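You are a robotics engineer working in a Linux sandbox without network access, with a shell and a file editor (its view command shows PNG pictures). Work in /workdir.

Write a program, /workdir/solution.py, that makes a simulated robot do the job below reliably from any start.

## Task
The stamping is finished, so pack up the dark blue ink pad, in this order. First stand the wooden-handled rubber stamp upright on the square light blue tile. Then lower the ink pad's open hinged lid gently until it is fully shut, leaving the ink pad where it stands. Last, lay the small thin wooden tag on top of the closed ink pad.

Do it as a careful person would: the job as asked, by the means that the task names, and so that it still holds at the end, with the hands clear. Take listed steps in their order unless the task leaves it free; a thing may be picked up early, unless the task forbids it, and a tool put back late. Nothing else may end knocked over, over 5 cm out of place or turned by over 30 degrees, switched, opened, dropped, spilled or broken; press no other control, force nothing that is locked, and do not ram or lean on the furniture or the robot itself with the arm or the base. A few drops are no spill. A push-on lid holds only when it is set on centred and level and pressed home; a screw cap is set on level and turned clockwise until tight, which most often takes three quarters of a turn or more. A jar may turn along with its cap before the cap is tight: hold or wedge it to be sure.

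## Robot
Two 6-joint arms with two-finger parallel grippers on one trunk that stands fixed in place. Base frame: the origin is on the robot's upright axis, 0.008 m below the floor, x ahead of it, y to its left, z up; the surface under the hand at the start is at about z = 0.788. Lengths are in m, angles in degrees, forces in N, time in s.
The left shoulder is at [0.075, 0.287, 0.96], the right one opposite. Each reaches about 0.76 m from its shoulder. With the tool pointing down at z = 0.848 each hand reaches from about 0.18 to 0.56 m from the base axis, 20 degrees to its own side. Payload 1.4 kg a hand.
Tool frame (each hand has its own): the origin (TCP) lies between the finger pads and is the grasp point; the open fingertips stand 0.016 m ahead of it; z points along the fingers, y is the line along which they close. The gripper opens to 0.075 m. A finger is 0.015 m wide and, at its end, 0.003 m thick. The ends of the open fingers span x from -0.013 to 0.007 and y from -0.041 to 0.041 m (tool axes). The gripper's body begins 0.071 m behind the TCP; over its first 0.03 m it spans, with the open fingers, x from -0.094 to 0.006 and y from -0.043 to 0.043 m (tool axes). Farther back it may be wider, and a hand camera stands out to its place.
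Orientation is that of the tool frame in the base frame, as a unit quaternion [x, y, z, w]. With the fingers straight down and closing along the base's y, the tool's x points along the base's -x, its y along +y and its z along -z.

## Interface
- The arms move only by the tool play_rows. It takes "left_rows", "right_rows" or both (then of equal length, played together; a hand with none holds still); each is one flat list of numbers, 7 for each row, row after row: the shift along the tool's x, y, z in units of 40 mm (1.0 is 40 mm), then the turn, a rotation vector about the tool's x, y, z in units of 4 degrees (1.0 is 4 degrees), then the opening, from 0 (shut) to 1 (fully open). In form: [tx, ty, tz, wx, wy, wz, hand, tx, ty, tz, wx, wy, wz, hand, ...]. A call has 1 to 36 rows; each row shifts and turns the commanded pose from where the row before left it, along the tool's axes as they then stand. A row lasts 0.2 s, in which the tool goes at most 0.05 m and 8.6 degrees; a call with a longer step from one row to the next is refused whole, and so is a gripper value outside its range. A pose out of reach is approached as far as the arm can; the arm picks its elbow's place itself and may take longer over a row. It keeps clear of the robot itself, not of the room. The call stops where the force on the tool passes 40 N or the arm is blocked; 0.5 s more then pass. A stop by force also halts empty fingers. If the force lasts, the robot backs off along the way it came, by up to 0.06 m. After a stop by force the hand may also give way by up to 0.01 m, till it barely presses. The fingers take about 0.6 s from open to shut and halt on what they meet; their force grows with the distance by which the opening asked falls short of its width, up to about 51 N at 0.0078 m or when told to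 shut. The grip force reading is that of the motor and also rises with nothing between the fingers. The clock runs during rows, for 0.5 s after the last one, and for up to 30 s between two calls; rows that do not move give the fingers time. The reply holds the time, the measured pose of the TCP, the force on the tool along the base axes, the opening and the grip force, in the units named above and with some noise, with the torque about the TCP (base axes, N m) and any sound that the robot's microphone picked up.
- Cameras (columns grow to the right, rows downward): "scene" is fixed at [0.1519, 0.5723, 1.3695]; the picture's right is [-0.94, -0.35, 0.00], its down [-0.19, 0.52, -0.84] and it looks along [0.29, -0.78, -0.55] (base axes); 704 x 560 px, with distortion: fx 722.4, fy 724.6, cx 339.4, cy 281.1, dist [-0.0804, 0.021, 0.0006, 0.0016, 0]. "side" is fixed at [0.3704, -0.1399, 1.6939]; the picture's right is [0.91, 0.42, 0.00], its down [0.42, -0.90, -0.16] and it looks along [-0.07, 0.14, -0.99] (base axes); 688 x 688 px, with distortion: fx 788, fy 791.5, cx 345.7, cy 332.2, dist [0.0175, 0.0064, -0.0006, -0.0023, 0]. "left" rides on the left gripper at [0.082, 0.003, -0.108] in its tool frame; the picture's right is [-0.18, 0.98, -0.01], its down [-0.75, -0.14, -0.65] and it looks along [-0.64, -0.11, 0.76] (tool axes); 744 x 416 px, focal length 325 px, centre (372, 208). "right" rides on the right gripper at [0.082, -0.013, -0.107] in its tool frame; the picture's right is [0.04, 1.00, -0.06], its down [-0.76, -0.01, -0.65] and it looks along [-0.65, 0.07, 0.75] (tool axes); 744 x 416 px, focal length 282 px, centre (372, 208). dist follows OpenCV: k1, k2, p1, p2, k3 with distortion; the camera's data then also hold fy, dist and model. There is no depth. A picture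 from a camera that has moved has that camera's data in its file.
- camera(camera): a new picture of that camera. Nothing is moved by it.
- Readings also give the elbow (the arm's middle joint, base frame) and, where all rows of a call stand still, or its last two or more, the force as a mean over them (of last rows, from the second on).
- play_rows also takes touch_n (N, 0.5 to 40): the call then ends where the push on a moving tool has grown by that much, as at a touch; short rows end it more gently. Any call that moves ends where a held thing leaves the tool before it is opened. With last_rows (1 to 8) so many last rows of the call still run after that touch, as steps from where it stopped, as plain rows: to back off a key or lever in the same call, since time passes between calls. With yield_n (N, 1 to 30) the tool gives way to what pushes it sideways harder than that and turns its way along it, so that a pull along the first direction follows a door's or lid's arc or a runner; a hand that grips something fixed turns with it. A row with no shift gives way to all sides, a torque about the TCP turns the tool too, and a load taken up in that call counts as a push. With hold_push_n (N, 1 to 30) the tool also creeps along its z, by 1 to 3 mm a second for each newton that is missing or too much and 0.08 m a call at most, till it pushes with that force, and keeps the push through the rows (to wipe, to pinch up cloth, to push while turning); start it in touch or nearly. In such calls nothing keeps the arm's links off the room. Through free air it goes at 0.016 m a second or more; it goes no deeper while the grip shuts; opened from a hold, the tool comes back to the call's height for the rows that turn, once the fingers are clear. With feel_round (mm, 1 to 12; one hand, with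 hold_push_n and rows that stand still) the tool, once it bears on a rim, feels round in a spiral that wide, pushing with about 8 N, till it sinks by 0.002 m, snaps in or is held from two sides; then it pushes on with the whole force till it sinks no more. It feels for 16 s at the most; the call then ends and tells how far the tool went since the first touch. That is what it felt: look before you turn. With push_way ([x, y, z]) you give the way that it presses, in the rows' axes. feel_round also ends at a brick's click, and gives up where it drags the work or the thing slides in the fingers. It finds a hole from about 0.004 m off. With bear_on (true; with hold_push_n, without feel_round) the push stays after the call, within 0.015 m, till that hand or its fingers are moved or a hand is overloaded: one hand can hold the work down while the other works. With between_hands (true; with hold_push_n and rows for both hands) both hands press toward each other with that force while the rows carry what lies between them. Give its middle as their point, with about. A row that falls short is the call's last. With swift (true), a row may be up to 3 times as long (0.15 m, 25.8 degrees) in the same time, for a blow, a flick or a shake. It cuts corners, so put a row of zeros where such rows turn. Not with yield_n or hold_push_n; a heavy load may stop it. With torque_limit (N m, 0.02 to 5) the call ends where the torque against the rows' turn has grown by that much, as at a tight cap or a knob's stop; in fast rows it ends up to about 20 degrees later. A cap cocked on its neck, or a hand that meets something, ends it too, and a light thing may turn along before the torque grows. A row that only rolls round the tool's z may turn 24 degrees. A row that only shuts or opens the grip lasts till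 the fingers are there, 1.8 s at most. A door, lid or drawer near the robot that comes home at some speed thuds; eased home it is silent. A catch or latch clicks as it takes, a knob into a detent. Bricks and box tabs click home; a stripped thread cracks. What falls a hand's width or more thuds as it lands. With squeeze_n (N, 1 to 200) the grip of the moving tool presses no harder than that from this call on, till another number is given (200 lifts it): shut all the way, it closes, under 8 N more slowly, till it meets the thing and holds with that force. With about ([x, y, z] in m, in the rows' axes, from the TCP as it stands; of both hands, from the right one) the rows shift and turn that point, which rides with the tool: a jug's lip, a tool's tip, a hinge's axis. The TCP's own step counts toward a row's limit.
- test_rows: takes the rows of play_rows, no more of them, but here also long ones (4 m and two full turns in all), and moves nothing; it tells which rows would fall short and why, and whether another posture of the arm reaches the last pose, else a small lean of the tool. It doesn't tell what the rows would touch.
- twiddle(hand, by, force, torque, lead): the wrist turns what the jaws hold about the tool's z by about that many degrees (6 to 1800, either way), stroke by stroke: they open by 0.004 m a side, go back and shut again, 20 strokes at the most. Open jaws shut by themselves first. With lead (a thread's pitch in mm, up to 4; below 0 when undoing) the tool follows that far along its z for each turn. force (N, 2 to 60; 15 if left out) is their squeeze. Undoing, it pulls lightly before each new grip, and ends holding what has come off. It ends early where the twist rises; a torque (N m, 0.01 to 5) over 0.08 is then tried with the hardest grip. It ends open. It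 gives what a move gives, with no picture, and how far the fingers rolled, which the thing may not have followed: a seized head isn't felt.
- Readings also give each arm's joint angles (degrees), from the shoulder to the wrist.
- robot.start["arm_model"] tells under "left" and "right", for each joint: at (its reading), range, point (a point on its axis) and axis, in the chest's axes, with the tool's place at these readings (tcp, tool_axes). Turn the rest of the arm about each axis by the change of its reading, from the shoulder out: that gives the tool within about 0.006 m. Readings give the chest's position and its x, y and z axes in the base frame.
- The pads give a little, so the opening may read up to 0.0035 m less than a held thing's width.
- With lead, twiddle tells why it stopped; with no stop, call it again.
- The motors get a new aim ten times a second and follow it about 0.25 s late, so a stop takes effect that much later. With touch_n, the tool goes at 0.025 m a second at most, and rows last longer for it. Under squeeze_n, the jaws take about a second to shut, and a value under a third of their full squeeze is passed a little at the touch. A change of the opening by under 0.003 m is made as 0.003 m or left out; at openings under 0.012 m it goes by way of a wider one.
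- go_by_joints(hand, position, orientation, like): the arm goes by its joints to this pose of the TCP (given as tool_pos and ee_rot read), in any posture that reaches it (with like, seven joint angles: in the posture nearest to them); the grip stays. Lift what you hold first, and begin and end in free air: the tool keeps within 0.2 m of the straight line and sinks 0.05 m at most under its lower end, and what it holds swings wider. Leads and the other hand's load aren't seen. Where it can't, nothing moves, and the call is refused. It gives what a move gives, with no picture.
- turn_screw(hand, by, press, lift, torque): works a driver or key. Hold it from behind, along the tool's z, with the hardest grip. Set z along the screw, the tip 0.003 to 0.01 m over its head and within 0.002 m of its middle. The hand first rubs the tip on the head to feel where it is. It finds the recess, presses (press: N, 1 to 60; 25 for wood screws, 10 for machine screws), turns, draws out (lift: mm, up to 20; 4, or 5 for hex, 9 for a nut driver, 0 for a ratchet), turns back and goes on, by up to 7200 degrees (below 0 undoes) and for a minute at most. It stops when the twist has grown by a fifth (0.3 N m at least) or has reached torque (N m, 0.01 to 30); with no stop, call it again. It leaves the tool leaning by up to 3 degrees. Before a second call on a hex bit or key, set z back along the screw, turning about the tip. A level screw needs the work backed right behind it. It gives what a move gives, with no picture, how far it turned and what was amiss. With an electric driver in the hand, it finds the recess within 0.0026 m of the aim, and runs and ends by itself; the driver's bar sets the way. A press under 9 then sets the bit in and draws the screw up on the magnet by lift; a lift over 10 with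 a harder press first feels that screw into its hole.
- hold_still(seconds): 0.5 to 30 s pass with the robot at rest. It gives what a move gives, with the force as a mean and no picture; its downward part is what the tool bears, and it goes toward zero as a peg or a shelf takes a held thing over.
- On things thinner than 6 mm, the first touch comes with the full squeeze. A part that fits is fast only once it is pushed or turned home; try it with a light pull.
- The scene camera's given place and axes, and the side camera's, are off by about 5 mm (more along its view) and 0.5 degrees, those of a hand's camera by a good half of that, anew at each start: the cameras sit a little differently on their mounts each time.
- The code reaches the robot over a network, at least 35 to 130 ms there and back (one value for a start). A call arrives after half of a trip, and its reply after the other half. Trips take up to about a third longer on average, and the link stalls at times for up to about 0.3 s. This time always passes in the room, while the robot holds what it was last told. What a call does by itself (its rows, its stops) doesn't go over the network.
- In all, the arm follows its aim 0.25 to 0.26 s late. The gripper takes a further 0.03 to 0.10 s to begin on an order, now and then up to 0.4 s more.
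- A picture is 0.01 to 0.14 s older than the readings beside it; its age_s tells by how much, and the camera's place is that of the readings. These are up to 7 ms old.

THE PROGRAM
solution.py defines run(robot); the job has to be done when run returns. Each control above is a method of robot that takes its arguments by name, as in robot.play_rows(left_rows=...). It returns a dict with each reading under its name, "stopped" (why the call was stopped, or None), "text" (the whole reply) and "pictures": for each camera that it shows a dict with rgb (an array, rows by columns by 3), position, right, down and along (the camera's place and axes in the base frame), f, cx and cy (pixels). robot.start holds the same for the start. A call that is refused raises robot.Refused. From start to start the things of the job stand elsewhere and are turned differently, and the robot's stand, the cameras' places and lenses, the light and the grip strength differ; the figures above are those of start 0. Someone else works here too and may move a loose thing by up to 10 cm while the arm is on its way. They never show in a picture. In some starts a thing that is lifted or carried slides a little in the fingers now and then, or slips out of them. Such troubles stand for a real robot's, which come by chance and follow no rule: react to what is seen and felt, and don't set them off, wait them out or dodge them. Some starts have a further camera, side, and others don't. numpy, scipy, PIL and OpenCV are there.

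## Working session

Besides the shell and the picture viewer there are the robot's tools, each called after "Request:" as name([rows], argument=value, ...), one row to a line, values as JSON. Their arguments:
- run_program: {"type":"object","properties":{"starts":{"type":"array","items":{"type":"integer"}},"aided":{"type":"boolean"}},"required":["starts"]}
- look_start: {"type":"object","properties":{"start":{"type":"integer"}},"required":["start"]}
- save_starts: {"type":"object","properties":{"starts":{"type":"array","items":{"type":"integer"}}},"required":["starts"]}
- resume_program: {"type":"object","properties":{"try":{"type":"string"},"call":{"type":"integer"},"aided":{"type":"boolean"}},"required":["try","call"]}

Start 0 reads:
t: 0.0
left_tool_pos: [0.2572, 0.0894, 1.0271]
left_ee_rot: [0.001, 1.0, -0.004, -0.001]
left_force: [0.4, 0.7, 0.4]
left_ft_torque: [0.01, 0.0, -0.02]
left_finger_gap: 0.0751
left_finger_force: 0.2
left_joint angles: [41.0, 11.4, 0.0, 81.3, 87.2, 89.7, 40.9]
left_elbow: [0.1139, 0.2529, 1.219]
right_tool_pos: [0.2554, -0.0982, 1.027]
right_ee_rot: [-0.001, 1.0, 0.0, 0.002]
right_force: [0.3, -1.1, -0.3]
right_ft_torque: [0.04, 0.01, -0.01]
right_finger_gap: 0.0751
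right_finger_force: 0.1
right_joint angles: [40.3, 9.7, 0.0, 83.3, 86.9, 90.2, 40.2]
right_elbow: [0.109, -0.2581, 1.22]
chest position: [0.0001, 0.0002, 0.9599]
chest axes: [[1.0, 0.0, 0.0], [0.0, 1.0, 0.0], [0.0, 0.0, 1.0]]
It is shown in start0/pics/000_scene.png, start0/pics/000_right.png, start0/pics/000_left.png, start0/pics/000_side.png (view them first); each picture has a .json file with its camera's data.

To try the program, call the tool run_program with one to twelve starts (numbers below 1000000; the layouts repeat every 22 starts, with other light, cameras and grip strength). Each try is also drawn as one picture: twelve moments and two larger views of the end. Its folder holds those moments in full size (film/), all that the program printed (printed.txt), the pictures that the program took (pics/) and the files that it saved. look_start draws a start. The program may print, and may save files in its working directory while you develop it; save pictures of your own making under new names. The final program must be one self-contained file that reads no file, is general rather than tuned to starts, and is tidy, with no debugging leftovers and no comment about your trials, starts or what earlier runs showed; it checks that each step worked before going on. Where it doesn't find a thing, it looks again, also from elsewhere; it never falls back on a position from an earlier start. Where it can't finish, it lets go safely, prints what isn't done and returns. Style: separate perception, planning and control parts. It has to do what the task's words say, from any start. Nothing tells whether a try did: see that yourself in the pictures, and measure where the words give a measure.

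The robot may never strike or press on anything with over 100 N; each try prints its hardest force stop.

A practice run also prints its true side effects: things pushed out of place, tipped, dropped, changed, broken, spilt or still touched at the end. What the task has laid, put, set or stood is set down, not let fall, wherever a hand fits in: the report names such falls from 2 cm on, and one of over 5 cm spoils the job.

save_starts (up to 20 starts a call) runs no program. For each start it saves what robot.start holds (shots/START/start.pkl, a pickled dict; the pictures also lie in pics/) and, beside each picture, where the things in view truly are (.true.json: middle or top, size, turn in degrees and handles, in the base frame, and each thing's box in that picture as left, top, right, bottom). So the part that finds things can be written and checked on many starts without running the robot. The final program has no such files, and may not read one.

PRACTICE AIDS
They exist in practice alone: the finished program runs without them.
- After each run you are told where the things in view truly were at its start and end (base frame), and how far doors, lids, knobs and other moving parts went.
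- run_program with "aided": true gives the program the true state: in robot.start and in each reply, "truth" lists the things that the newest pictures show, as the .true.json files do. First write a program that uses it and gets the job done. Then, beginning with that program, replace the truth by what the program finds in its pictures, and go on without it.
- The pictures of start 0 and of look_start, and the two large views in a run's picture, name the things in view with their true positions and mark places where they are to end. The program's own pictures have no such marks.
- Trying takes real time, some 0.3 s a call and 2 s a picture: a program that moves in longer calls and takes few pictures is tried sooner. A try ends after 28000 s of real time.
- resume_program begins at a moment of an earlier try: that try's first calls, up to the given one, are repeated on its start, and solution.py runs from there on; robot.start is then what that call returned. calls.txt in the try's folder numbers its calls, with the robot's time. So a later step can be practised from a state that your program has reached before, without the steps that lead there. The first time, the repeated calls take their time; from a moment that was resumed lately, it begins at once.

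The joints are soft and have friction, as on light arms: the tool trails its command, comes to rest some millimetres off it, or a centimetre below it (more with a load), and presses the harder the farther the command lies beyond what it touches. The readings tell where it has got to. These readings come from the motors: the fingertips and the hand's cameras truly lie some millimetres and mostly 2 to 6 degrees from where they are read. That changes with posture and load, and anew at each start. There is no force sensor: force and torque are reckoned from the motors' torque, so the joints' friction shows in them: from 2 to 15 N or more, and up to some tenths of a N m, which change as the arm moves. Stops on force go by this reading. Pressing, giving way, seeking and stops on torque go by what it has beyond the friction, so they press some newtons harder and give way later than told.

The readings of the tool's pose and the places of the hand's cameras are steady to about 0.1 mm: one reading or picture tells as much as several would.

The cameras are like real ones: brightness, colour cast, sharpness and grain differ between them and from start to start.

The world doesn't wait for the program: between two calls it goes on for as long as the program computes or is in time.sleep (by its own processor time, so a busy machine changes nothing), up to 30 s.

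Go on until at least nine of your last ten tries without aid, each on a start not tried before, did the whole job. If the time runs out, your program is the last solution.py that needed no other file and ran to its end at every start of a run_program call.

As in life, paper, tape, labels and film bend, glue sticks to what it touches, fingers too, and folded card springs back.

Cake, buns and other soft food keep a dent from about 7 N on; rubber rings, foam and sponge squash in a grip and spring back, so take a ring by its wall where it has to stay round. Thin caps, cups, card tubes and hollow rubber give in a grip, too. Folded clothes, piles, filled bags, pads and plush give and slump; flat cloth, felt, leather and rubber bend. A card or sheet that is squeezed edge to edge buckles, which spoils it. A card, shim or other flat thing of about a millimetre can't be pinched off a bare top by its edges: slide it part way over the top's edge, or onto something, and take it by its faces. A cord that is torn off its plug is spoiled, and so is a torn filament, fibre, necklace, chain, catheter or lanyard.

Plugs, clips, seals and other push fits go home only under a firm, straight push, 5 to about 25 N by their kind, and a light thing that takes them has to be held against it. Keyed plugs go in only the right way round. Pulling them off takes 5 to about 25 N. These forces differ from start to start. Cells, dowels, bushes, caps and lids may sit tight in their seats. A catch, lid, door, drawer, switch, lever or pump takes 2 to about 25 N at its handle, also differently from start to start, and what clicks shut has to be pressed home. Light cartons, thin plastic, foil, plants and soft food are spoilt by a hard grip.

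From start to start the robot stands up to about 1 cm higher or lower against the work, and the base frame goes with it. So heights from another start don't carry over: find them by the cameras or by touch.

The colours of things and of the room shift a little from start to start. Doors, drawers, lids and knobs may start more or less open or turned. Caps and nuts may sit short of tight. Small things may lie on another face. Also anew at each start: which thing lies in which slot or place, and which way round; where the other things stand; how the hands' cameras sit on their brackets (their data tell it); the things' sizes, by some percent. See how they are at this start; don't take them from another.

```bash
cd /workdir; ls -laR . | head -50; for f in start0/pics/*.json; do echo $f; cat $f; echo; done; nproc; python3 -c "import cv2, scipy, numpy; print(cv2.__version__, scipy.__version__, numpy.__version__)"; pip list 2>/dev/null
```

```text
.:
total 16
drwxr-xr-x  4 agent agent 4096 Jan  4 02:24 .
drwxr-xr-x 22 root  root  4096 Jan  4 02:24 ..
drwxr-xr-x  2 agent agent 4096 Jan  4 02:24 pics
drwxr-xr-x  3 agent agent 4096 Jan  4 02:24 start0

./pics:
total 8
drwxr-xr-x 2 agent agent 4096 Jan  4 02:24 .
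drwxr-xr-x 4 agent agent 4096 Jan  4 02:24 ..

./start0:
total 12
drwxr-xr-x 3 agent agent 4096 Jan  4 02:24 .
drwxr-xr-x 4 agent agent 4096 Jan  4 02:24 ..
drwxr-xr-x 2 agent agent 4096 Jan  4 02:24 pics

./start0/pics:
total 2160
drwxr-xr-x 2 agent agent   4096 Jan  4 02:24 .
drwxr-xr-x 3 agent agent   4096 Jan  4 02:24 ..
-rw-r--r-- 1 agent agent    199 Jan  1  1970 000_left.json
-rw-r--r-- 1 agent agent 425920 Jan  1  1970 000_left.png
-rw-r--r-- 1 agent agent    200 Jan  1  1970 000_right.json
-rw-r--r-- 1 agent agent 491843 Jan  1  1970 000_right.png
-rw-r--r-- 1 agent agent    275 Jan  1  1970 000_scene.json
-rw-r--r-- 1 agent agent 559863 Jan  1  1970 000_scene.png
-rw-r--r-- 1 agent agent    277 Jan  1  1970 000_side.json
-rw-r--r-- 1 agent agent 702330 Jan  1  1970 000_side.png
start0/pics/000_left.json
{"position": [0.1747, 0.093, 1.1338], "right": [0.1868, 0.9824, -0.0012], "down": [0.7494, -0.1417, 0.6468], "along": [0.6352, -0.1217, -0.7627], "f": 325.3, "cx": 372.0, "cy": 208.0, "age_s": 0.041}
start0/pics/000_right.json
{"position": [0.1714, -0.1121, 1.1342], "right": [-0.0423, 0.9975, 0.0581], "down": [0.7553, -0.0061, 0.6554], "along": [0.6541, 0.0716, -0.7531], "f": 281.5, "cx": 372.0, "cy": 208.0, "age_s": 0.028}
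start0/pics/000_scene.json
{"position": [0.1519, 0.5723, 1.3695], "right": [-0.9383, -0.3458, 0.0], "down": [-0.1899, 0.5152, -0.8358], "along": [0.289, -0.7842, -0.5491], "f": 722.4, "cx": 339.4, "cy": 281.1, "fy": 724.6, "dist": [-0.0804, 0.021, 0.0006, 0.0016, 0], "model": "radial", "age_s": 0.019}
start0/pics/000_side.json
{"position": [0.3704, -0.1399, 1.6939], "right": [0.9073, 0.4204, 0.0], "down": [0.4152, -0.8961, -0.1568], "along": [-0.0659, 0.1423, -0.9876], "f": 788.0, "cx": 345.7, "cy": 332.2, "fy": 791.5, "dist": [0.0175, 0.0064, -0.0006, -0.0023, 0], "model": "radial", "age_s": 0.032}
2
4.12.0 1.16.1 2.3.5
```

View /workdir/start0/pics/000_scene.png

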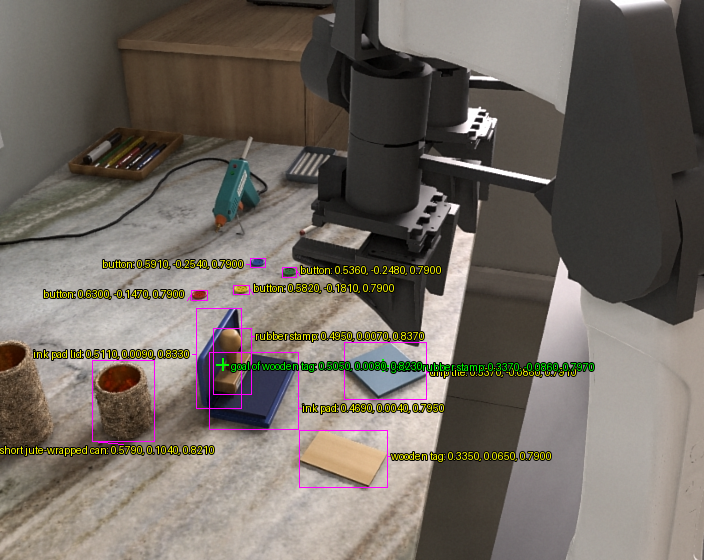

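View /workdir/start0/pics/000_side.png

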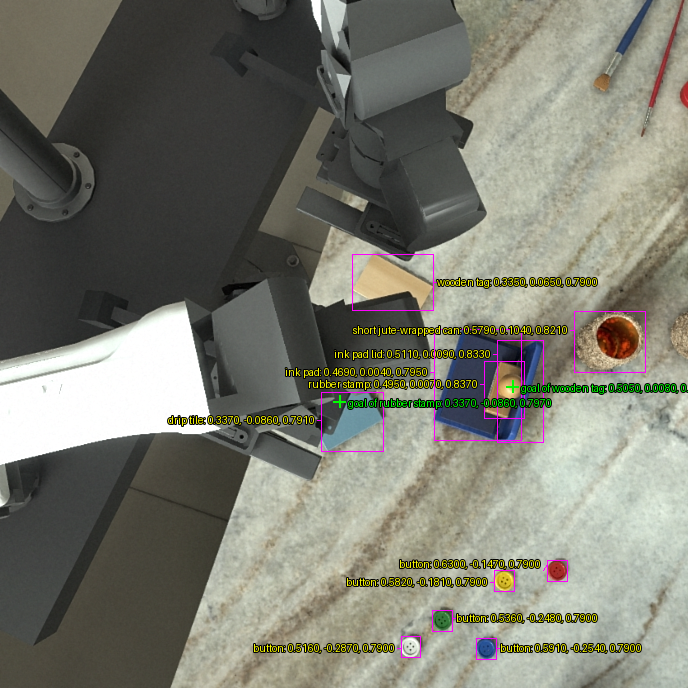

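View /workdir/start0/pics/000_left.png

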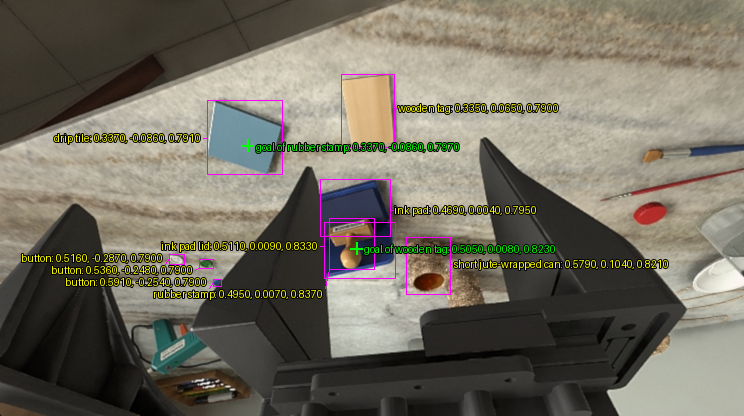

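View /workdir/start0/pics/000_right.png

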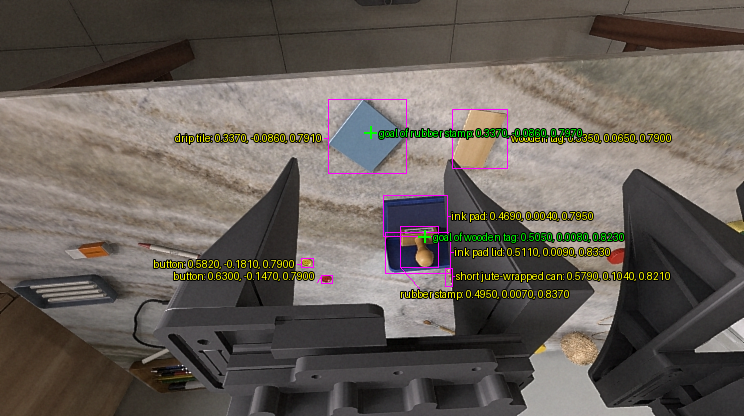

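Request:
save_starts(starts=[0,1,2,3,4,5,6,7,8,9,10,11,12,13,14,15,16,17,18,19])

```text
shots/0: start.pkl, pics/000_scene.true.json, pics/000_right.true.json, pics/000_left.true.json, pics/000_side.true.json
shots/1: start.pkl, pics/000_scene.true.json, pics/000_right.true.json, pics/000_left.true.json, pics/000_side.true.json
shots/2: start.pkl, pics/000_scene.true.json, pics/000_right.true.json, pics/000_left.true.json, pics/000_side.true.json
shots/3: start.pkl, pics/000_scene.true.json, pics/000_right.true.json, pics/000_left.true.json, pics/000_side.true.json
shots/4: start.pkl, pics/000_scene.true.json, pics/000_right.true.json, pics/000_left.true.json, pics/000_side.true.json
shots/5: start.pkl, pics/000_scene.true.json, pics/000_right.true.json, pics/000_left.true.json, pics/000_side.true.json
shots/6: start.pkl, pics/000_scene.true.json, pics/000_right.true.json, pics/000_left.true.json, pics/000_side.true.json
shots/7: start.pkl, pics/000_scene.true.json, pics/000_right.true.json, pics/000_left.true.json, pics/000_side.true.json
shots/8: start.pkl, pics/000_scene.true.json, pics/000_right.true.json, pics/000_left.true.json, pics/000_side.true.json
shots/9: start.pkl, pics/000_scene.true.json, pics/000_right.true.json, pics/000_left.true.json, pics/000_side.true.json
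shots/10: start.pkl, pics/000_scene.true.json, pics/000_right.true.json, pics/000_left.true.json, pics/000_side.true.json
shots/11: start.pkl, pics/000_scene.true.json, pics/000_right.true.json, pics/000_left.true.json, pics/000_side.true.json
shots/12: start.pkl, 
shots/13: start.pkl, pics/000_scene.true.json, pics/000_right.true.json, pics/000_left.true.json, pics/000_side.true.json
shots/14: start.pkl, pics/000_scene.true.json, pics/000_right.true.json, pics/000_left.true.json, pics/000_side.true.json
shots/15: start.pkl, pics/000_scene.true.json, pics/000_right.true.json, pics/000_left.true.json, pics/000_side.true.json
shots/16: start.pkl, pics/000_scene.true.json, pics/000_right.true.json, pics/000_left.true.json, pics/000_side.true.json
shots/17: start.pkl, pics/000_scene.true.json, pics/000_right.true.json, pics/000_left.true.json, pics/000_side.true.json
shots/18: start.pkl, pics/000_scene.true.json, pics/000_right.true.json, pics/000_left.true.json, pics/000_side.true.json
shots/19: start.pkl, pics/000_scene.true.json, pics/000_right.true.json, pics/000_left.true.json, pics/000_side.true.json
```

```bash
cd /workdir; ls shots shots/0 shots/0/pics; cat shots/0/pics/*scene.true.json; python3 -c "
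import pickle
d=pickle.load(open('shots/0/start.pkl','rb'))
for k,v in d.items():
    if k!='pictures': print(k,':',v)
print({k:list(v.keys()) for k,v in d['pictures'].items()})
"
```

```text
shots:
0
1
10
11
12
13
14
15
16
17
18
19
2
3
4
5
6
7
8
9

shots/0:
pics
start.pkl

shots/0/pics:
000_left.json
000_left.png
000_left.true.json
000_right.json
000_right.png
000_right.true.json
000_scene.json
000_scene.png
000_scene.true.json
000_side.json
000_side.png
000_side.true.json
{"time_s": 0.0, "things": [{"name": "rubber stamp", "centre": [0.495, 0.007, 0.837], "size": [0.058, 0.027, 0.069], "yaw": -83.0, "tilt": 0, "foot_top_z": [0.802, 0.871], "box": [213, 328, 251, 394]}, {"name": "drip tile", "centre": [0.337, -0.086, 0.791], "size": [0.073, 0.073, 0.006], "yaw": 54.0, "tilt": 0, "foot_top_z": [0.788, 0.794], "box": [344, 342, 426, 399]}, {"name": "ink pad lid", "centre": [0.511, 0.009, 0.833], "moves": "turns", "axis": [-0.11, 0.99, 0.0], "pivot": [0.505, 0.008, 0.796], "now": 90.7, "shut_open": [0.0, 180.0], "box": [196, 308, 241, 408]}, {"name": "wooden tag", "centre": [0.335, 0.065, 0.79], "size": [0.08, 0.05, 0.003], "yaw": 175.0, "tilt": 0, "foot_top_z": [0.788, 0.791], "box": [299, 430, 387, 487]}, {"name": "ink pad", "centre": [0.469, 0.004, 0.795], "size": [0.11, 0.071, 0.014], "yaw": -83.0, "tilt": 0, "foot_top_z": [0.788, 0.802], "box": [209, 352, 298, 429]}, {"name": "short jute-wrapped can", "centre": [0.579, 0.104, 0.821], "size": [0.055, 0.055, 0.066], "yaw": -88.0, "tilt": 0, "foot_top_z": [0.788, 0.854], "box": [92, 360, 154, 441]}, {"name": "button", "centre": [0.536, -0.248, 0.79], "size": [0.022, 0.021, 0.004], "yaw": 60.0, "tilt": 0, "foot_top_z": [0.788, 0.792], "box": [282, 267, 296, 277]}, {"name": "button", "centre": [0.516, -0.287, 0.79], "size":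 [0.022, 0.021, 0.004], "yaw": 161.0, "tilt": 0, "foot_top_z": [0.788, 0.792]}, {"name": "button", "centre": [0.582, -0.181, 0.79], "size": [0.022, 0.021, 0.004], "yaw": -2.0, "tilt": 0, "foot_top_z": [0.788, 0.792], "box": [233, 285, 249, 294]}, {"name": "button", "centre": [0.591, -0.254, 0.79], "size": [0.022, 0.021, 0.004], "yaw": 33.0, "tilt": 0, "foot_top_z": [0.788, 0.792], "box": [250, 258, 265, 267]}, {"name": "button", "centre": [0.63, -0.147, 0.79], "size": [0.022, 0.021, 0.004], "yaw": -98.0, "tilt": 0, "foot_top_z": [0.788, 0.792], "box": [191, 290, 207, 300]}]}stopped : None
text : t: 0.0
left_tool_pos: [0.2572, 0.0894, 1.0271]
left_ee_rot: [0.001, 1.0, -0.004, -0.001]
left_force: [0.4, 0.7, 0.4]
left_ft_torque: [0.01, 0.0, -0.02]
left_finger_gap: 0.0751
left_finger_force: 0.2
left_joint angles: [41.0, 11.4, 0.0, 81.3, 87.2, 89.7, 40.9]
left_elbow: [0.1139, 0.2529, 1.219]
right_tool_pos: [0.2554, -0.0982, 1.027]
right_ee_rot: [-0.001, 1.0, 0.0, 0.002]
right_force: [0.3, -1.1, -0.3]
right_ft_torque: [0.04, 0.01, -0.01]
right_finger_gap: 0.0751
right_finger_force: 0.1
right_joint angles: [40.3, 9.7, 0.0, 83.3, 86.9, 90.2, 40.2]
right_elbow: [0.109, -0.2581, 1.22]
chest position: [0.0001, 0.0002, 0.9599]
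chest axes: [[1.0, 0.0, 0.0], [0.0, 1.0, 0.0], [0.0, 0.0, 1.0]]
t : 0.0
left_tool_pos : [0.2572, 0.0894, 1.0271]
left_ee_rot : [0.001, 1.0, -0.004, -0.001]
left_force : [0.4, 0.7, 0.4]
left_ft_torque : [0.01, 0.0, -0.02]
left_finger_gap : 0.0751
left_finger_force : 0.2
left_joint angles : [41.0, 11.4, 0.0, 81.3, 87.2, 89.7, 40.9]
left_elbow : [0.1139, 0.2529, 1.219]
right_tool_pos : [0.2554, -0.0982, 1.027]
right_ee_rot : [-0.001, 1.0, 0.0, 0.002]
right_force : [0.3, -1.1, -0.3]
right_ft_torque : [0.04, 0.01, -0.01]
right_finger_gap : 0.0751
right_finger_force : 0.1
right_joint angles : [40.3, 9.7, 0.0, 83.3, 86.9, 90.2, 40.2]
right_elbow : [0.109, -0.2581, 1.22]
chest position : [0.0001, 0.0002, 0.9599]
chest axes : [[1.0, 0.0, 0.0], [0.0, 1.0, 0.0], [0.0, 0.0, 1.0]]
arm_model : {'left': {'at': [40.98, 11.37, 0.0, 81.3, 87.15, 89.66, 40.87], 'range': [[-148.0, 173.0], [-88.0, 118.0], [0.0, 0.0], [2.0, 175.0], [-88.0, 88.0], [2.0, 178.0], [-118.0, 118.0]], 'point': [[0.06, 0.3, -0.0409], [0.0751, 0.2869, 0.0], [0.0751, 0.2869, 0.0], [0.1144, 0.2527, 0.2588], [0.3013, 0.0904, 0.3073], [0.3313, 0.0644, 0.2334], [0.3014, 0.0901, 0.198]], 'axis': [[0.0, 0.0, -1.0], [0.6558, 0.755, 0.0], [0.0, 0.0, 0.0], [0.6558, 0.755, 0.0], [0.6558, 0.755, 0.0], [0.755, -0.6558, 0.003], [0.0017, 0.0065, 1.0]], 'slides': [False, False, False, False, False, False, False], 'tcp': [0.2572, 0.0893, 0.0671], 'tool_axes': [[-1.0, 0.0019, 0.0016], [0.0019, 1.0, -0.0065], [-0.0017, -0.0065, -1.0]]}, 'right': {'at': [40.25, 9.69, 0.0, 83.28, 86.86, 90.18, 40.18], 'range': [[-148.0, 173.0], [-88.0, 118.0], [0.0, 0.0], [2.0, 175.0], [-88.0, 88.0], [2.0, 178.0], [-118.0, 118.0]], 'point': [[0.06, -0.3, -0.0409], [0.0752, -0.2871, 0.0], [0.0752, -0.2871, 0.0], [0.1092, -0.2583, 0.2602], [0.2983, -0.0982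, 0.3075], [0.3286, -0.0726, 0.2336], [0.2986, -0.0981, 0.1982]], 'axis': [[0.0, 0.0, 1.0], [-0.6461, 0.7632, 0.0], [0.0, 0.0, 0.0], [-0.6461, 0.7632, 0.0], [-0.6461, 0.7632, 0.0], [-0.7632, -0.6461, -0.003], [0.0043, -0.0004, -1.0]], 'slides': [False, False, False, False, False, False, False], 'tcp': [0.2552, -0.0982, 0.067], 'tool_axes': [[-1.0, -0.0012, -0.0043], [-0.0012, 1.0, -0.0004], [0.0043, -0.0004, -1.0]]}}
{'scene': ['position', 'right', 'down', 'along', 'f', 'cx', 'cy', 'fy', 'dist', 'model', 'age_s', 'rgb'], 'right': ['position', 'right', 'down', 'along', 'f', 'cx', 'cy', 'age_s', 'rgb'], 'left': ['position', 'right', 'down', 'along', 'f', 'cx', 'cy', 'age_s', 'rgb'], 'side': ['position', 'right', 'down', 'along', 'f', 'cx', 'cy', 'fy', 'dist', 'model', 'age_s', 'rgb']}
```

Request:
save_starts(starts=[20,21,22,23,24,25,26,27,28,29,30,31,32,33,34,35,36,37,38,39])

```text
shots/20: start.pkl, pics/000_scene.true.json, pics/000_right.true.json, pics/000_left.true.json, pics/000_side.true.json
shots/21: start.pkl, pics/000_scene.true.json, pics/000_right.true.json, pics/000_left.true.json, pics/000_side.true.json
shots/22: start.pkl, pics/000_scene.true.json, pics/000_right.true.json, pics/000_left.true.json, pics/000_side.true.json
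shots/23: start.pkl, pics/000_scene.true.json, pics/000_right.true.json, pics/000_left.true.json, pics/000_side.true.json
shots/24: start.pkl, pics/000_scene.true.json, pics/000_right.true.json, pics/000_left.true.json, pics/000_side.true.json
shots/25: start.pkl, pics/000_scene.true.json, pics/000_right.true.json, pics/000_left.true.json, pics/000_side.true.json
shots/26: start.pkl, pics/000_scene.true.json, pics/000_right.true.json, pics/000_left.true.json, pics/000_side.true.json
shots/27: start.pkl, pics/000_scene.true.json, pics/000_right.true.json, pics/000_left.true.json, pics/000_side.true.json
shots/28: start.pkl, pics/000_scene.true.json, pics/000_right.true.json, pics/000_left.true.json, pics/000_side.true.json
shots/29: start.pkl, pics/000_scene.true.json, pics/000_right.true.json, pics/000_left.true.json, pics/000_side.true.json
shots/30: start.pkl, pics/000_scene.true.json, pics/000_right.true.json, pics/000_left.true.json, pics/000_side.true.json
shots/31: start.pkl, pics/000_scene.true.json, pics/000_right.true.json, pics/000_left.true.json, pics/000_side.true.json
shots/32: start.pkl, pics/000_scene.true.json, pics/000_right.true.json, pics/000_left.true.json, pics/000_side.true.json
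shots/33: start.pkl, pics/000_scene.true.json, pics/000_right.true.json, pics/000_left.true.json, pics/000_side.true.json
shots/34: start.pkl, 
shots/35: start.pkl, pics/000_scene.true.json, pics/000_right.true.json, pics/000_left.true.json, pics/000_side.true.json
shots/36: start.pkl, pics/000_scene.true.json, pics/000_right.true.json, pics/000_left.true.json, pics/000_side.true.json
shots/37: start.pkl, pics/000_scene.true.json, pics/000_right.true.json, pics/000_left.true.json, pics/000_side.true.json
shots/38: start.pkl, pics/000_scene.true.json, pics/000_right.true.json, pics/000_left.true.json, pics/000_side.true.json
shots/39: start.pkl, pics/000_scene.true.json, pics/000_right.true.json, pics/000_left.true.json, pics/000_side.true.json
```

```bash
cd /workdir; ls -la shots/12 shots/12/pics; cat > tl.py <<'E'
import json,glob,pickle,os
def truth(s):
    T={}
    oth=[]
    for f in glob.glob(f'/workdir/shots/{s}/pics/*.true.json'):
        for t in json.load(open(f))['things']:
            if t['name'] in ('rubber stamp','drip tile','ink pad lid','wooden tag','ink pad'): T[t['name']]=t
            else:
                k=(t['name'],tuple(t.get('centre',t.get('top',[]))),tuple(t.get('size',[])))
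                if k not in oth: oth.append(k)
    return T,oth
def start(s): return pickle.load(open(f'/workdir/shots/{s}/start.pkl','rb'))
E
python3 -c "
from tl import *
for s in range(40):
    T,o=truth(s)
    d=start(s)
    print(s,list(d['pictures']), d['left_tool_pos'],d['right_tool_pos'])
    for k in sorted(T):
        t=T[k]
        print('   ',k,t['centre'],t.get('size',t.get('pivot')),t.get('yaw',t.get('now')),t.get('tilt',t.get('axis')),t.get('foot_top_z',''))
" | head -140
```

```text
shots/12:
total 4376
drwxr-xr-x  3 agent agent    4096 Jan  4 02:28 .
drwxr-xr-x 42 agent agent    4096 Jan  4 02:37 ..
drwxr-xr-x  2 agent agent    4096 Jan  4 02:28 pics
-rw-r--r--  1 agent agent 4465021 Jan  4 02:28 start.pkl

shots/12/pics:
total 2012
drwxr-xr-x 2 agent agent   4096 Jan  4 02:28 .
drwxr-xr-x 3 agent agent   4096 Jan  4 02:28 ..
-rw-r--r-- 1 agent agent    200 Jan  1  1970 000_left.json
-rw-r--r-- 1 agent agent 490802 Jan  1  1970 000_left.png
-rw-r--r-- 1 agent agent    199 Jan  1  1970 000_right.json
-rw-r--r-- 1 agent agent 437602 Jan  1  1970 000_right.png
-rw-r--r-- 1 agent agent    276 Jan  1  1970 000_scene.json
-rw-r--r-- 1 agent agent 491321 Jan  1  1970 000_scene.png
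-rw-r--r-- 1 agent agent    273 Jan  1  1970 000_side.json
-rw-r--r-- 1 agent agent 612556 Jan  1  1970 000_side.png
0 ['scene', 'right', 'left', 'side'] [0.2572, 0.0894, 1.0271] [0.2554, -0.0982, 1.027]
    drip tile [0.337, -0.086, 0.791] [0.073, 0.073, 0.006] 54.0 0 [0.788, 0.794]
    ink pad [0.469, 0.004, 0.795] [0.11, 0.071, 0.014] -83.0 0 [0.788, 0.802]
    ink pad lid [0.511, 0.009, 0.833] [0.505, 0.008, 0.796] 90.7 [-0.11, 0.99, 0.0] 
    rubber stamp [0.495, 0.007, 0.837] [0.058, 0.027, 0.069] -83.0 0 [0.802, 0.871]
    wooden tag [0.335, 0.065, 0.79] [0.08, 0.05, 0.003] 175.0 0 [0.788, 0.791]
1 ['scene', 'right', 'left', 'side'] [0.2604, 0.0845, 1.0186] [0.2966, -0.1607, 1.0224]
    drip tile [0.356, -0.157, 0.784] [0.075, 0.075, 0.006] 34.0 0 [0.781, 0.787]
    ink pad [0.514, -0.106, 0.788] [0.11, 0.071, 0.014] -97.0 0 [0.781, 0.795]
    ink pad lid [0.556, -0.111, 0.825] [0.55, -0.111, 0.789] 90.7 [0.12, 0.99, 0.0] 
    rubber stamp [0.54, -0.109, 0.829] [0.058, 0.027, 0.069] -97.0 0 [0.795, 0.864]
    wooden tag [0.41, 0.026, 0.782] [0.08, 0.05, 0.003] -63.0 0 [0.781, 0.784]
2 ['scene', 'right', 'left', 'side'] [0.2609, 0.0781, 1.0154] [0.2879, -0.1681, 1.0149]
    drip tile [0.363, -0.11, 0.779] [0.07, 0.07, 0.006] 78.0 0 [0.776, 0.782]
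    ink pad [0.528, -0.061, 0.783] [0.11, 0.071, 0.014] -87.0 0 [0.776, 0.79]
    ink pad lid [0.571, -0.059, 0.821] [0.565, -0.059, 0.784] 90.7 [-0.05, 1.0, 0.0] 
    rubber stamp [0.555, -0.06, 0.824] [0.058, 0.027, 0.069] -87.0 0 [0.79, 0.859]
    wooden tag [0.407, 0.061, 0.778] [0.08, 0.05, 0.003] 47.0 0 [0.776, 0.779]
3 ['scene', 'right', 'left', 'side'] [0.2511, 0.1042, 1.0158] [0.3035, -0.1378, 1.0158]
    drip tile [0.321, 0.043, 0.781] [0.07, 0.07, 0.006] 146.0 0 [0.778, 0.783]
    ink pad [0.481, -0.036, 0.784] [0.11, 0.071, 0.014] -84.0 0 [0.778, 0.791]
    ink pad lid [0.523, -0.032, 0.822] [0.517, -0.033, 0.786] 90.7 [-0.11, 0.99, 0.0] 
    rubber stamp [0.507, -0.034, 0.826] [0.058, 0.027, 0.069] -84.0 0 [0.791, 0.86]
    wooden tag [0.524, 0.135, 0.779] [0.08, 0.05, 0.003] -38.0 0 [0.778, 0.781]
4 ['scene', 'right', 'left', 'side'] [0.2654, 0.0694, 1.0203] [0.2535, -0.1025, 1.0194]
    drip tile [0.388, -0.201, 0.785] [0.072, 0.072, 0.006] -116.0 0 [0.782, 0.787]
    ink pad [0.462, -0.029, 0.789] [0.11, 0.071, 0.014] -84.0 0 [0.782, 0.795]
    ink pad lid [0.535, -0.022, 0.784] [0.498, -0.026, 0.79] 180.0 [-0.11, 0.99, 0.0] 
    rubber stamp [0.489, -0.027, 0.83] [0.058, 0.027, 0.069] -84.0 0 [0.795, 0.864]
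    wooden tag [0.454, 0.151, 0.783] [0.08, 0.05, 0.003] -5.0 0 [0.782, 0.785]
5 ['scene', 'right', 'left', 'side'] [0.3049, 0.3, 1.0278] [0.2976, -0.1588, 1.0303]
    drip tile [0.384, -0.165, 0.791] [0.074, 0.074, 0.006] 36.0 0 [0.788, 0.794]
    ink pad [0.541, -0.072, 0.795] [0.11, 0.071, 0.014] -87.0 0 [0.788, 0.802]
    ink pad lid [0.583, -0.07, 0.833] [0.577, -0.07, 0.796] 90.7 [-0.05, 1.0, 0.0] 
    rubber stamp [0.567, -0.071, 0.837] [0.058, 0.027, 0.069] -87.0 0 [0.802, 0.871]
    wooden tag [0.36, 0.026, 0.79] [0.08, 0.05, 0.003] 126.0 0 [0.788, 0.791]
6 ['scene', 'right', 'left', 'side'] [0.2603, 0.0779, 1.0212] [0.2891, -0.1683, 1.0191]
    drip tile [0.574, -0.191, 0.785] [0.075, 0.075, 0.006] -108.0 0 [0.782, 0.788]
    ink pad [0.645, -0.067, 0.789] [0.11, 0.071, 0.014] -92.0 0 [0.782, 0.796]
    ink pad lid [0.687, -0.068, 0.827] [0.682, -0.068, 0.79] 90.7 [0.03, 1.0, 0.0] 
    rubber stamp [0.672, -0.067, 0.831] [0.058, 0.027, 0.069] -92.0 0 [0.796, 0.865]
    wooden tag [0.504, 0.102, 0.784] [0.08, 0.05, 0.003] -53.0 0 [0.782, 0.785]
7 ['scene', 'right', 'left', 'side'] [0.251, 0.1044, 1.0255] [0.2744, -0.0583, 1.0231]
    drip tile [0.594, -0.044, 0.79] [0.071, 0.071, 0.006] 172.0 0 [0.787, 0.793]
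    ink pad [0.693, 0.041, 0.794] [0.11, 0.071, 0.014] -90.0 0 [0.787, 0.801]
    ink pad lid [0.766, 0.041, 0.79] [0.73, 0.041, 0.795] 180.0 [0.0, 1.0, 0.0] 
    rubber stamp [0.719, 0.041, 0.835] [0.058, 0.027, 0.069] -90.0 0 [0.801, 0.87]
    wooden tag [0.522, 0.252, 0.789] [0.08, 0.05, 0.003] -17.0 0 [0.787, 0.79]
8 ['scene', 'right', 'left', 'side'] [0.2892, 0.1642, 1.0204] [0.2605, -0.0848, 1.02]
    drip tile [0.545, -0.032, 0.785] [0.071, 0.071, 0.006] -170.0 0 [0.782, 0.788]
    ink pad [0.696, 0.087, 0.789] [0.11, 0.071, 0.014] -83.0 0 [0.782, 0.796]
    ink pad lid [0.738, 0.092, 0.827] [0.732, 0.092, 0.79] 90.7 [-0.12, 0.99, 0.0] 
    rubber stamp [0.722, 0.09, 0.83] [0.058, 0.027, 0.069] -83.0 0 [0.796, 0.865]
    wooden tag [0.527, 0.12, 0.784] [0.08, 0.05, 0.003] 113.0 0 [0.782, 0.785]
9 ['scene', 'right', 'left', 'side'] [0.3058, 0.2999, 1.0278] [0.2789, -0.1853, 1.028]
    drip tile [0.404, -0.205, 0.793] [0.072, 0.072, 0.006] 66.0 0 [0.79, 0.796]
    ink pad [0.481, -0.087, 0.797] [0.11, 0.071, 0.014] -88.0 0 [0.79, 0.804]
    ink pad lid [0.523, -0.085, 0.834] [0.517, -0.085, 0.798] 90.7 [-0.04, 1.0, 0.0] 
    rubber stamp [0.508, -0.085, 0.838] [0.058, 0.027, 0.069] -88.0 0 [0.804, 0.873]
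    wooden tag [0.342, 0.122, 0.791] [0.08, 0.05, 0.003] 91.0 0 [0.79, 0.793]
10 ['scene', 'right', 'left', 'side'] [0.2994, 0.1496, 1.0184] [0.2871, -0.1684, 1.0179]
    drip tile [0.294, -0.039, 0.783] [0.07, 0.07, 0.006] -168.0 0 [0.78, 0.786]
    ink pad [0.478, -0.051, 0.787] [0.11, 0.071, 0.014] -89.0 0 [0.78, 0.794]
    ink pad lid [0.551, -0.05, 0.783] [0.515, -0.05, 0.788] 180.0 [-0.02, 1.0, 0.0] 
    rubber stamp [0.504, -0.05, 0.828] [0.058, 0.027, 0.069] -89.0 0 [0.794, 0.863]
    wooden tag [0.458, 0.153, 0.782] [0.08, 0.05, 0.003] -4.0 0 [0.78, 0.783]
11 ['scene', 'right', 'left', 'side'] [0.2617, 0.073, 1.0233] [0.2921, -0.1584, 1.0224]
    drip tile [0.295, -0.012, 0.787] [0.072, 0.072, 0.006] 87.0 0 [0.784, 0.79]
    ink pad [0.407, -0.086, 0.791] [0.11, 0.071, 0.014] -90.0 0 [0.784, 0.798]
    ink pad lid [0.48, -0.085, 0.787] [0.443, -0.085, 0.792] 180.0 [-0.01, 1.0, 0.0] 
    rubber stamp [0.433, -0.085, 0.833] [0.058, 0.027, 0.069] -90.0 0 [0.798, 0.867]
    wooden tag [0.457, 0.123, 0.786] [0.08, 0.05, 0.003] 173.0 0 [0.784, 0.787]
12 ['scene', 'right', 'left', 'side'] [0.3041, 0.1325, 1.017] [0.2889, -0.1653, 1.0163]
13 ['scene', 'right', 'left', 'side'] [0.263, 0.0701, 1.0205] [0.2995, -0.1448, 1.0198]
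    drip tile [0.345, -0.048, 0.784] [0.074, 0.074, 0.006] -139.0 0 [0.781, 0.787]
    ink pad [0.448, -0.077, 0.788] [0.11, 0.071, 0.014] -95.0 0 [0.781, 0.795]
    ink pad lid [0.521, -0.084, 0.784] [0.485, -0.08, 0.789] 180.0 [0.09, 1.0, 0.0] 
    rubber stamp [0.474, -0.079, 0.83] [0.058, 0.027, 0.069] -95.0 0 [0.795, 0.864]
    wooden tag [0.331, 0.079, 0.783] [0.08, 0.05, 0.003] 128.0 0 [0.781, 0.784]
14 ['scene', 'right', 'left', 'side'] [0.2526, 0.1007, 1.0112] [0.2989, -0.148, 1.011]
    drip tile [0.342, -0.066, 0.775] [0.073, 0.073, 0.006] 72.0 0 [0.772, 0.778]
    ink pad [0.485, -0.04, 0.779] [0.11, 0.071, 0.014] -83.0 0 [0.772, 0.786]
    ink pad lid [0.557, -0.031, 0.775] [0.521, -0.035, 0.78] 180.0 [-0.12, 0.99, 0.0] 
    rubber stamp [0.511, -0.037, 0.821] [0.058, 0.027, 0.069] -83.0 0 [0.786, 0.855]
    wooden tag [0.392, 0.224, 0.774] [0.08, 0.05, 0.003] 33.0 0 [0.772, 0.775]
15 ['scene', 'right', 'left', 'side'] [0.2673, 0.0593, 1.0168] [0.2769, -0.1864, 1.0163]
    drip tile [0.395, -0.274, 0.781] [0.074, 0.074, 0.006] -135.0 0 [0.778, 0.784]
    ink pad [0.526, -0.088, 0.785] [0.11, 0.071, 0.014] -86.0 0 [0.778, 0.792]
    ink pad lid [0.568, -0.085, 0.822] [0.562, -0.085, 0.786] 90.7 [-0.07, 1.0, 0.0] 
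    rubber stamp [0.552, -0.086, 0.826] [0.058, 0.027, 0.069] -86.0 0 [0.792, 0.861]
    wooden tag [0.332, 0.068, 0.779] [0.08, 0.05, 0.003] 79.0 0 [0.778, 0.781]
16 ['scene', 'right', 'left', 'side'] [0.2677, 0.0571, 1.0129] [0.2985, -0.1461, 1.013]
    drip tile [0.391, -0.174, 0.778] [0.071, 0.071, 0.006] -150.0 0 [0.775, 0.781]
    ink pad [0.455, -0.062, 0.781] [0.11, 0.071, 0.014] -91.0 0 [0.775, 0.788]
    ink pad lid [0.497, -0.063, 0.819] [0.491, -0.063, 0.783] 90.7 [0.02, 1.0, 0.0] 
    rubber stamp [0.481, -0.063, 0.823] [0.058, 0.027, 0.069] -91.0 0 [0.788, 0.857]
    wooden tag [0.373, 0.043, 0.776] [0.08, 0.05, 0.003] 136.0 0 [0.775, 0.778]
17 ['scene', 'right', 'left', 'side'] [0.2503, 0.1068, 1.0211] [0.3006, -0.1412, 1.0217]
    drip tile [0.561, -0.164, 0.786] [0.07, 0.07, 0.006] -111.0 0 [0.783, 0.789]
    ink pad [0.656, -0.051, 0.79] [0.11, 0.071, 0.014] -91.0 0 [0.783, 0.797]
    ink pad lid [0.729, -0.052, 0.786] [0.692, -0.051, 0.791] 180.0 [0.01, 1.0, 0.0] 
    rubber stamp [0.683, -0.051, 0.831] [0.058, 0.027, 0.069] -91.0 0 [0.797, 0.866]
    wooden tag [0.489, 0.053, 0.785] [0.08, 0.05, 0.003] -112.0 0 [0.783, 0.786]
18 ['scene', 'right', 'left', 'side'] [0.2497, 0.109, 1.0264] [0.2567, -0.095, 1.0258]
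    drip tile [0.437, -0.093, 0.791] [0.071, 0.071, 0.006] 178.0 0 [0.788, 0.794]
    ink pad [0.543, -0.004, 0.795] [0.11, 0.071, 0.014] -87.0 0 [0.788, 0.802]
    ink pad lid [0.615, 0.0, 0.791] [0.579, -0.002, 0.796] 180.0 [-0.05, 1.0, 0.0] 
    rubber stamp [0.57, -0.002, 0.836] [0.058, 0.027, 0.069] -87.0 0 [0.802, 0.871]
    wooden tag [0.539, 0.199, 0.79] [0.08, 0.05, 0.003] -42.0 0 [0.788, 0.791]
19 ['scene', 'right', 'left', 'side'] [0.2571, 0.0893, 1.0233] [0.2873, -0.1674, 1.0228]
    drip tile [0.541, 0.008, 0.788] [0.07, 0.07, 0.006] -10.0 0 [0.785, 0.791]
    ink pad [0.706, -0.076, 0.792] [0.11, 0.071, 0.014] -97.0 0 [0.785, 0.798]
    ink pad lid [0.751, -0.081, 0.829] [0.742, -0.08, 0.793] 95.4 [0.12, 0.99, 0.0] 
    rubber stamp [0.732, -0.079, 0.833] [0.058, 0.027, 0.069] -97.0 0 [0.798, 0.867]
    wooden tag [0.714, 0.06, 0.786] [0.08, 0.05, 0.003] -33.0 0 [0.785, 0.788]
20 ['scene', 'right', 'left', 'side'] [0.2526, 0.106, 1.0141] [0.2574, -0.0933, 1.0152]
    drip tile [0.417, -0.12, 0.78] [0.071, 0.071, 0.006] 173.0 0 [0.777, 0.783]
    ink pad [0.533, -0.002, 0.784] [0.11, 0.071, 0.014] -84.0 0 [0.777, 0.79]
    ink pad lid [0.575, 0.002, 0.821] [0.569, 0.002, 0.785] 90.7 [-0.11, 0.99, 0.0] 
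    rubber stamp [0.559, 0.001, 0.825] [0.058, 0.027, 0.069] -84.0 0 [0.79, 0.859]
    wooden tag [0.373, 0.054, 0.778] [0.08, 0.05, 0.003] 111.0 0 [0.777, 0.78]
21 ['scene', 'right', 'left', 'side'] [0.2604, 0.0778, 1.0163] [0.2898, -0.1623, 1.0158]
    drip tile [0.397, -0.217, 0.78] [0.073, 0.073, 0.006] 15.0 0 [0.777, 0.783]
    ink pad [0.471, -0.096, 0.784] [0.11, 0.071, 0.014] -95.0 0 [0.777, 0.791]
    ink pad lid [0.544, -0.102, 0.78] [0.507, -0.099, 0.785] 180.0 [0.09, 1.0, 0.0] 
    rubber stamp [0.498, -0.098, 0.826] [0.058, 0.027, 0.069] -95.0 0 [0.791, 0.86]
    wooden tag [0.509, 0.045, 0.779] [0.08, 0.05, 0.003] 7.0 0 [0.777, 0.78]
22 ['scene', 'right', 'left', 'side'] [0.2971, 0.1525, 1.027] [0.2533, -0.1033, 1.0265]
    drip tile [0.337, -0.086, 0.791] [0.073, 0.073, 0.006] 54.0 0 [0.788, 0.794]
    ink pad [0.469, 0.004, 0.795] [0.11, 0.071, 0.014] -83.0 0 [0.788, 0.802]
    ink pad lid [0.511, 0.009, 0.833] [0.505, 0.008, 0.796] 90.7 [-0.11, 0.99, 0.0] 
    rubber stamp [0.495, 0.007, 0.837] [0.058, 0.027, 0.069] -83.0 0 [0.802, 0.871]
    wooden tag [0.335, 0.065, 0.79] [0.08, 0.05, 0.003] 175.0 0 [0.788, 0.791]
23 ['scene', 'right', 'left', 'side'] [0.2683, 0.0541, 1.0193] [0.3054, -0.2494, 1.0192]
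    drip tile [0.356, -0.157, 0.784] [0.075, 0.075, 0.006] 34.0 0 [0.781, 0.787]
    ink pad [0.514, -0.106, 0.788] [0.11, 0.071, 0.014] -97.0 0 [0.781, 0.795]
    ink pad lid [0.556, -0.111, 0.825] [0.55, -0.111, 0.789] 90.7 [0.12, 0.99, 0.0] 
    rubber stamp [0.54, -0.109, 0.829] [0.058, 0.027, 0.069] -97.0 0 [0.795, 0.864]
    wooden tag [0.41, 0.026, 0.782] [0.08, 0.05, 0.003] -63.0 0 [0.781, 0.784]
24 ['scene', 'right', 'left', 'side'] [0.2654, 0.0681, 1.0151] [0.2881, -0.1676, 1.0149]Exception ignored on flushing sys.stdout:
BrokenPipeError: [Errno 32] Broken pipe
```

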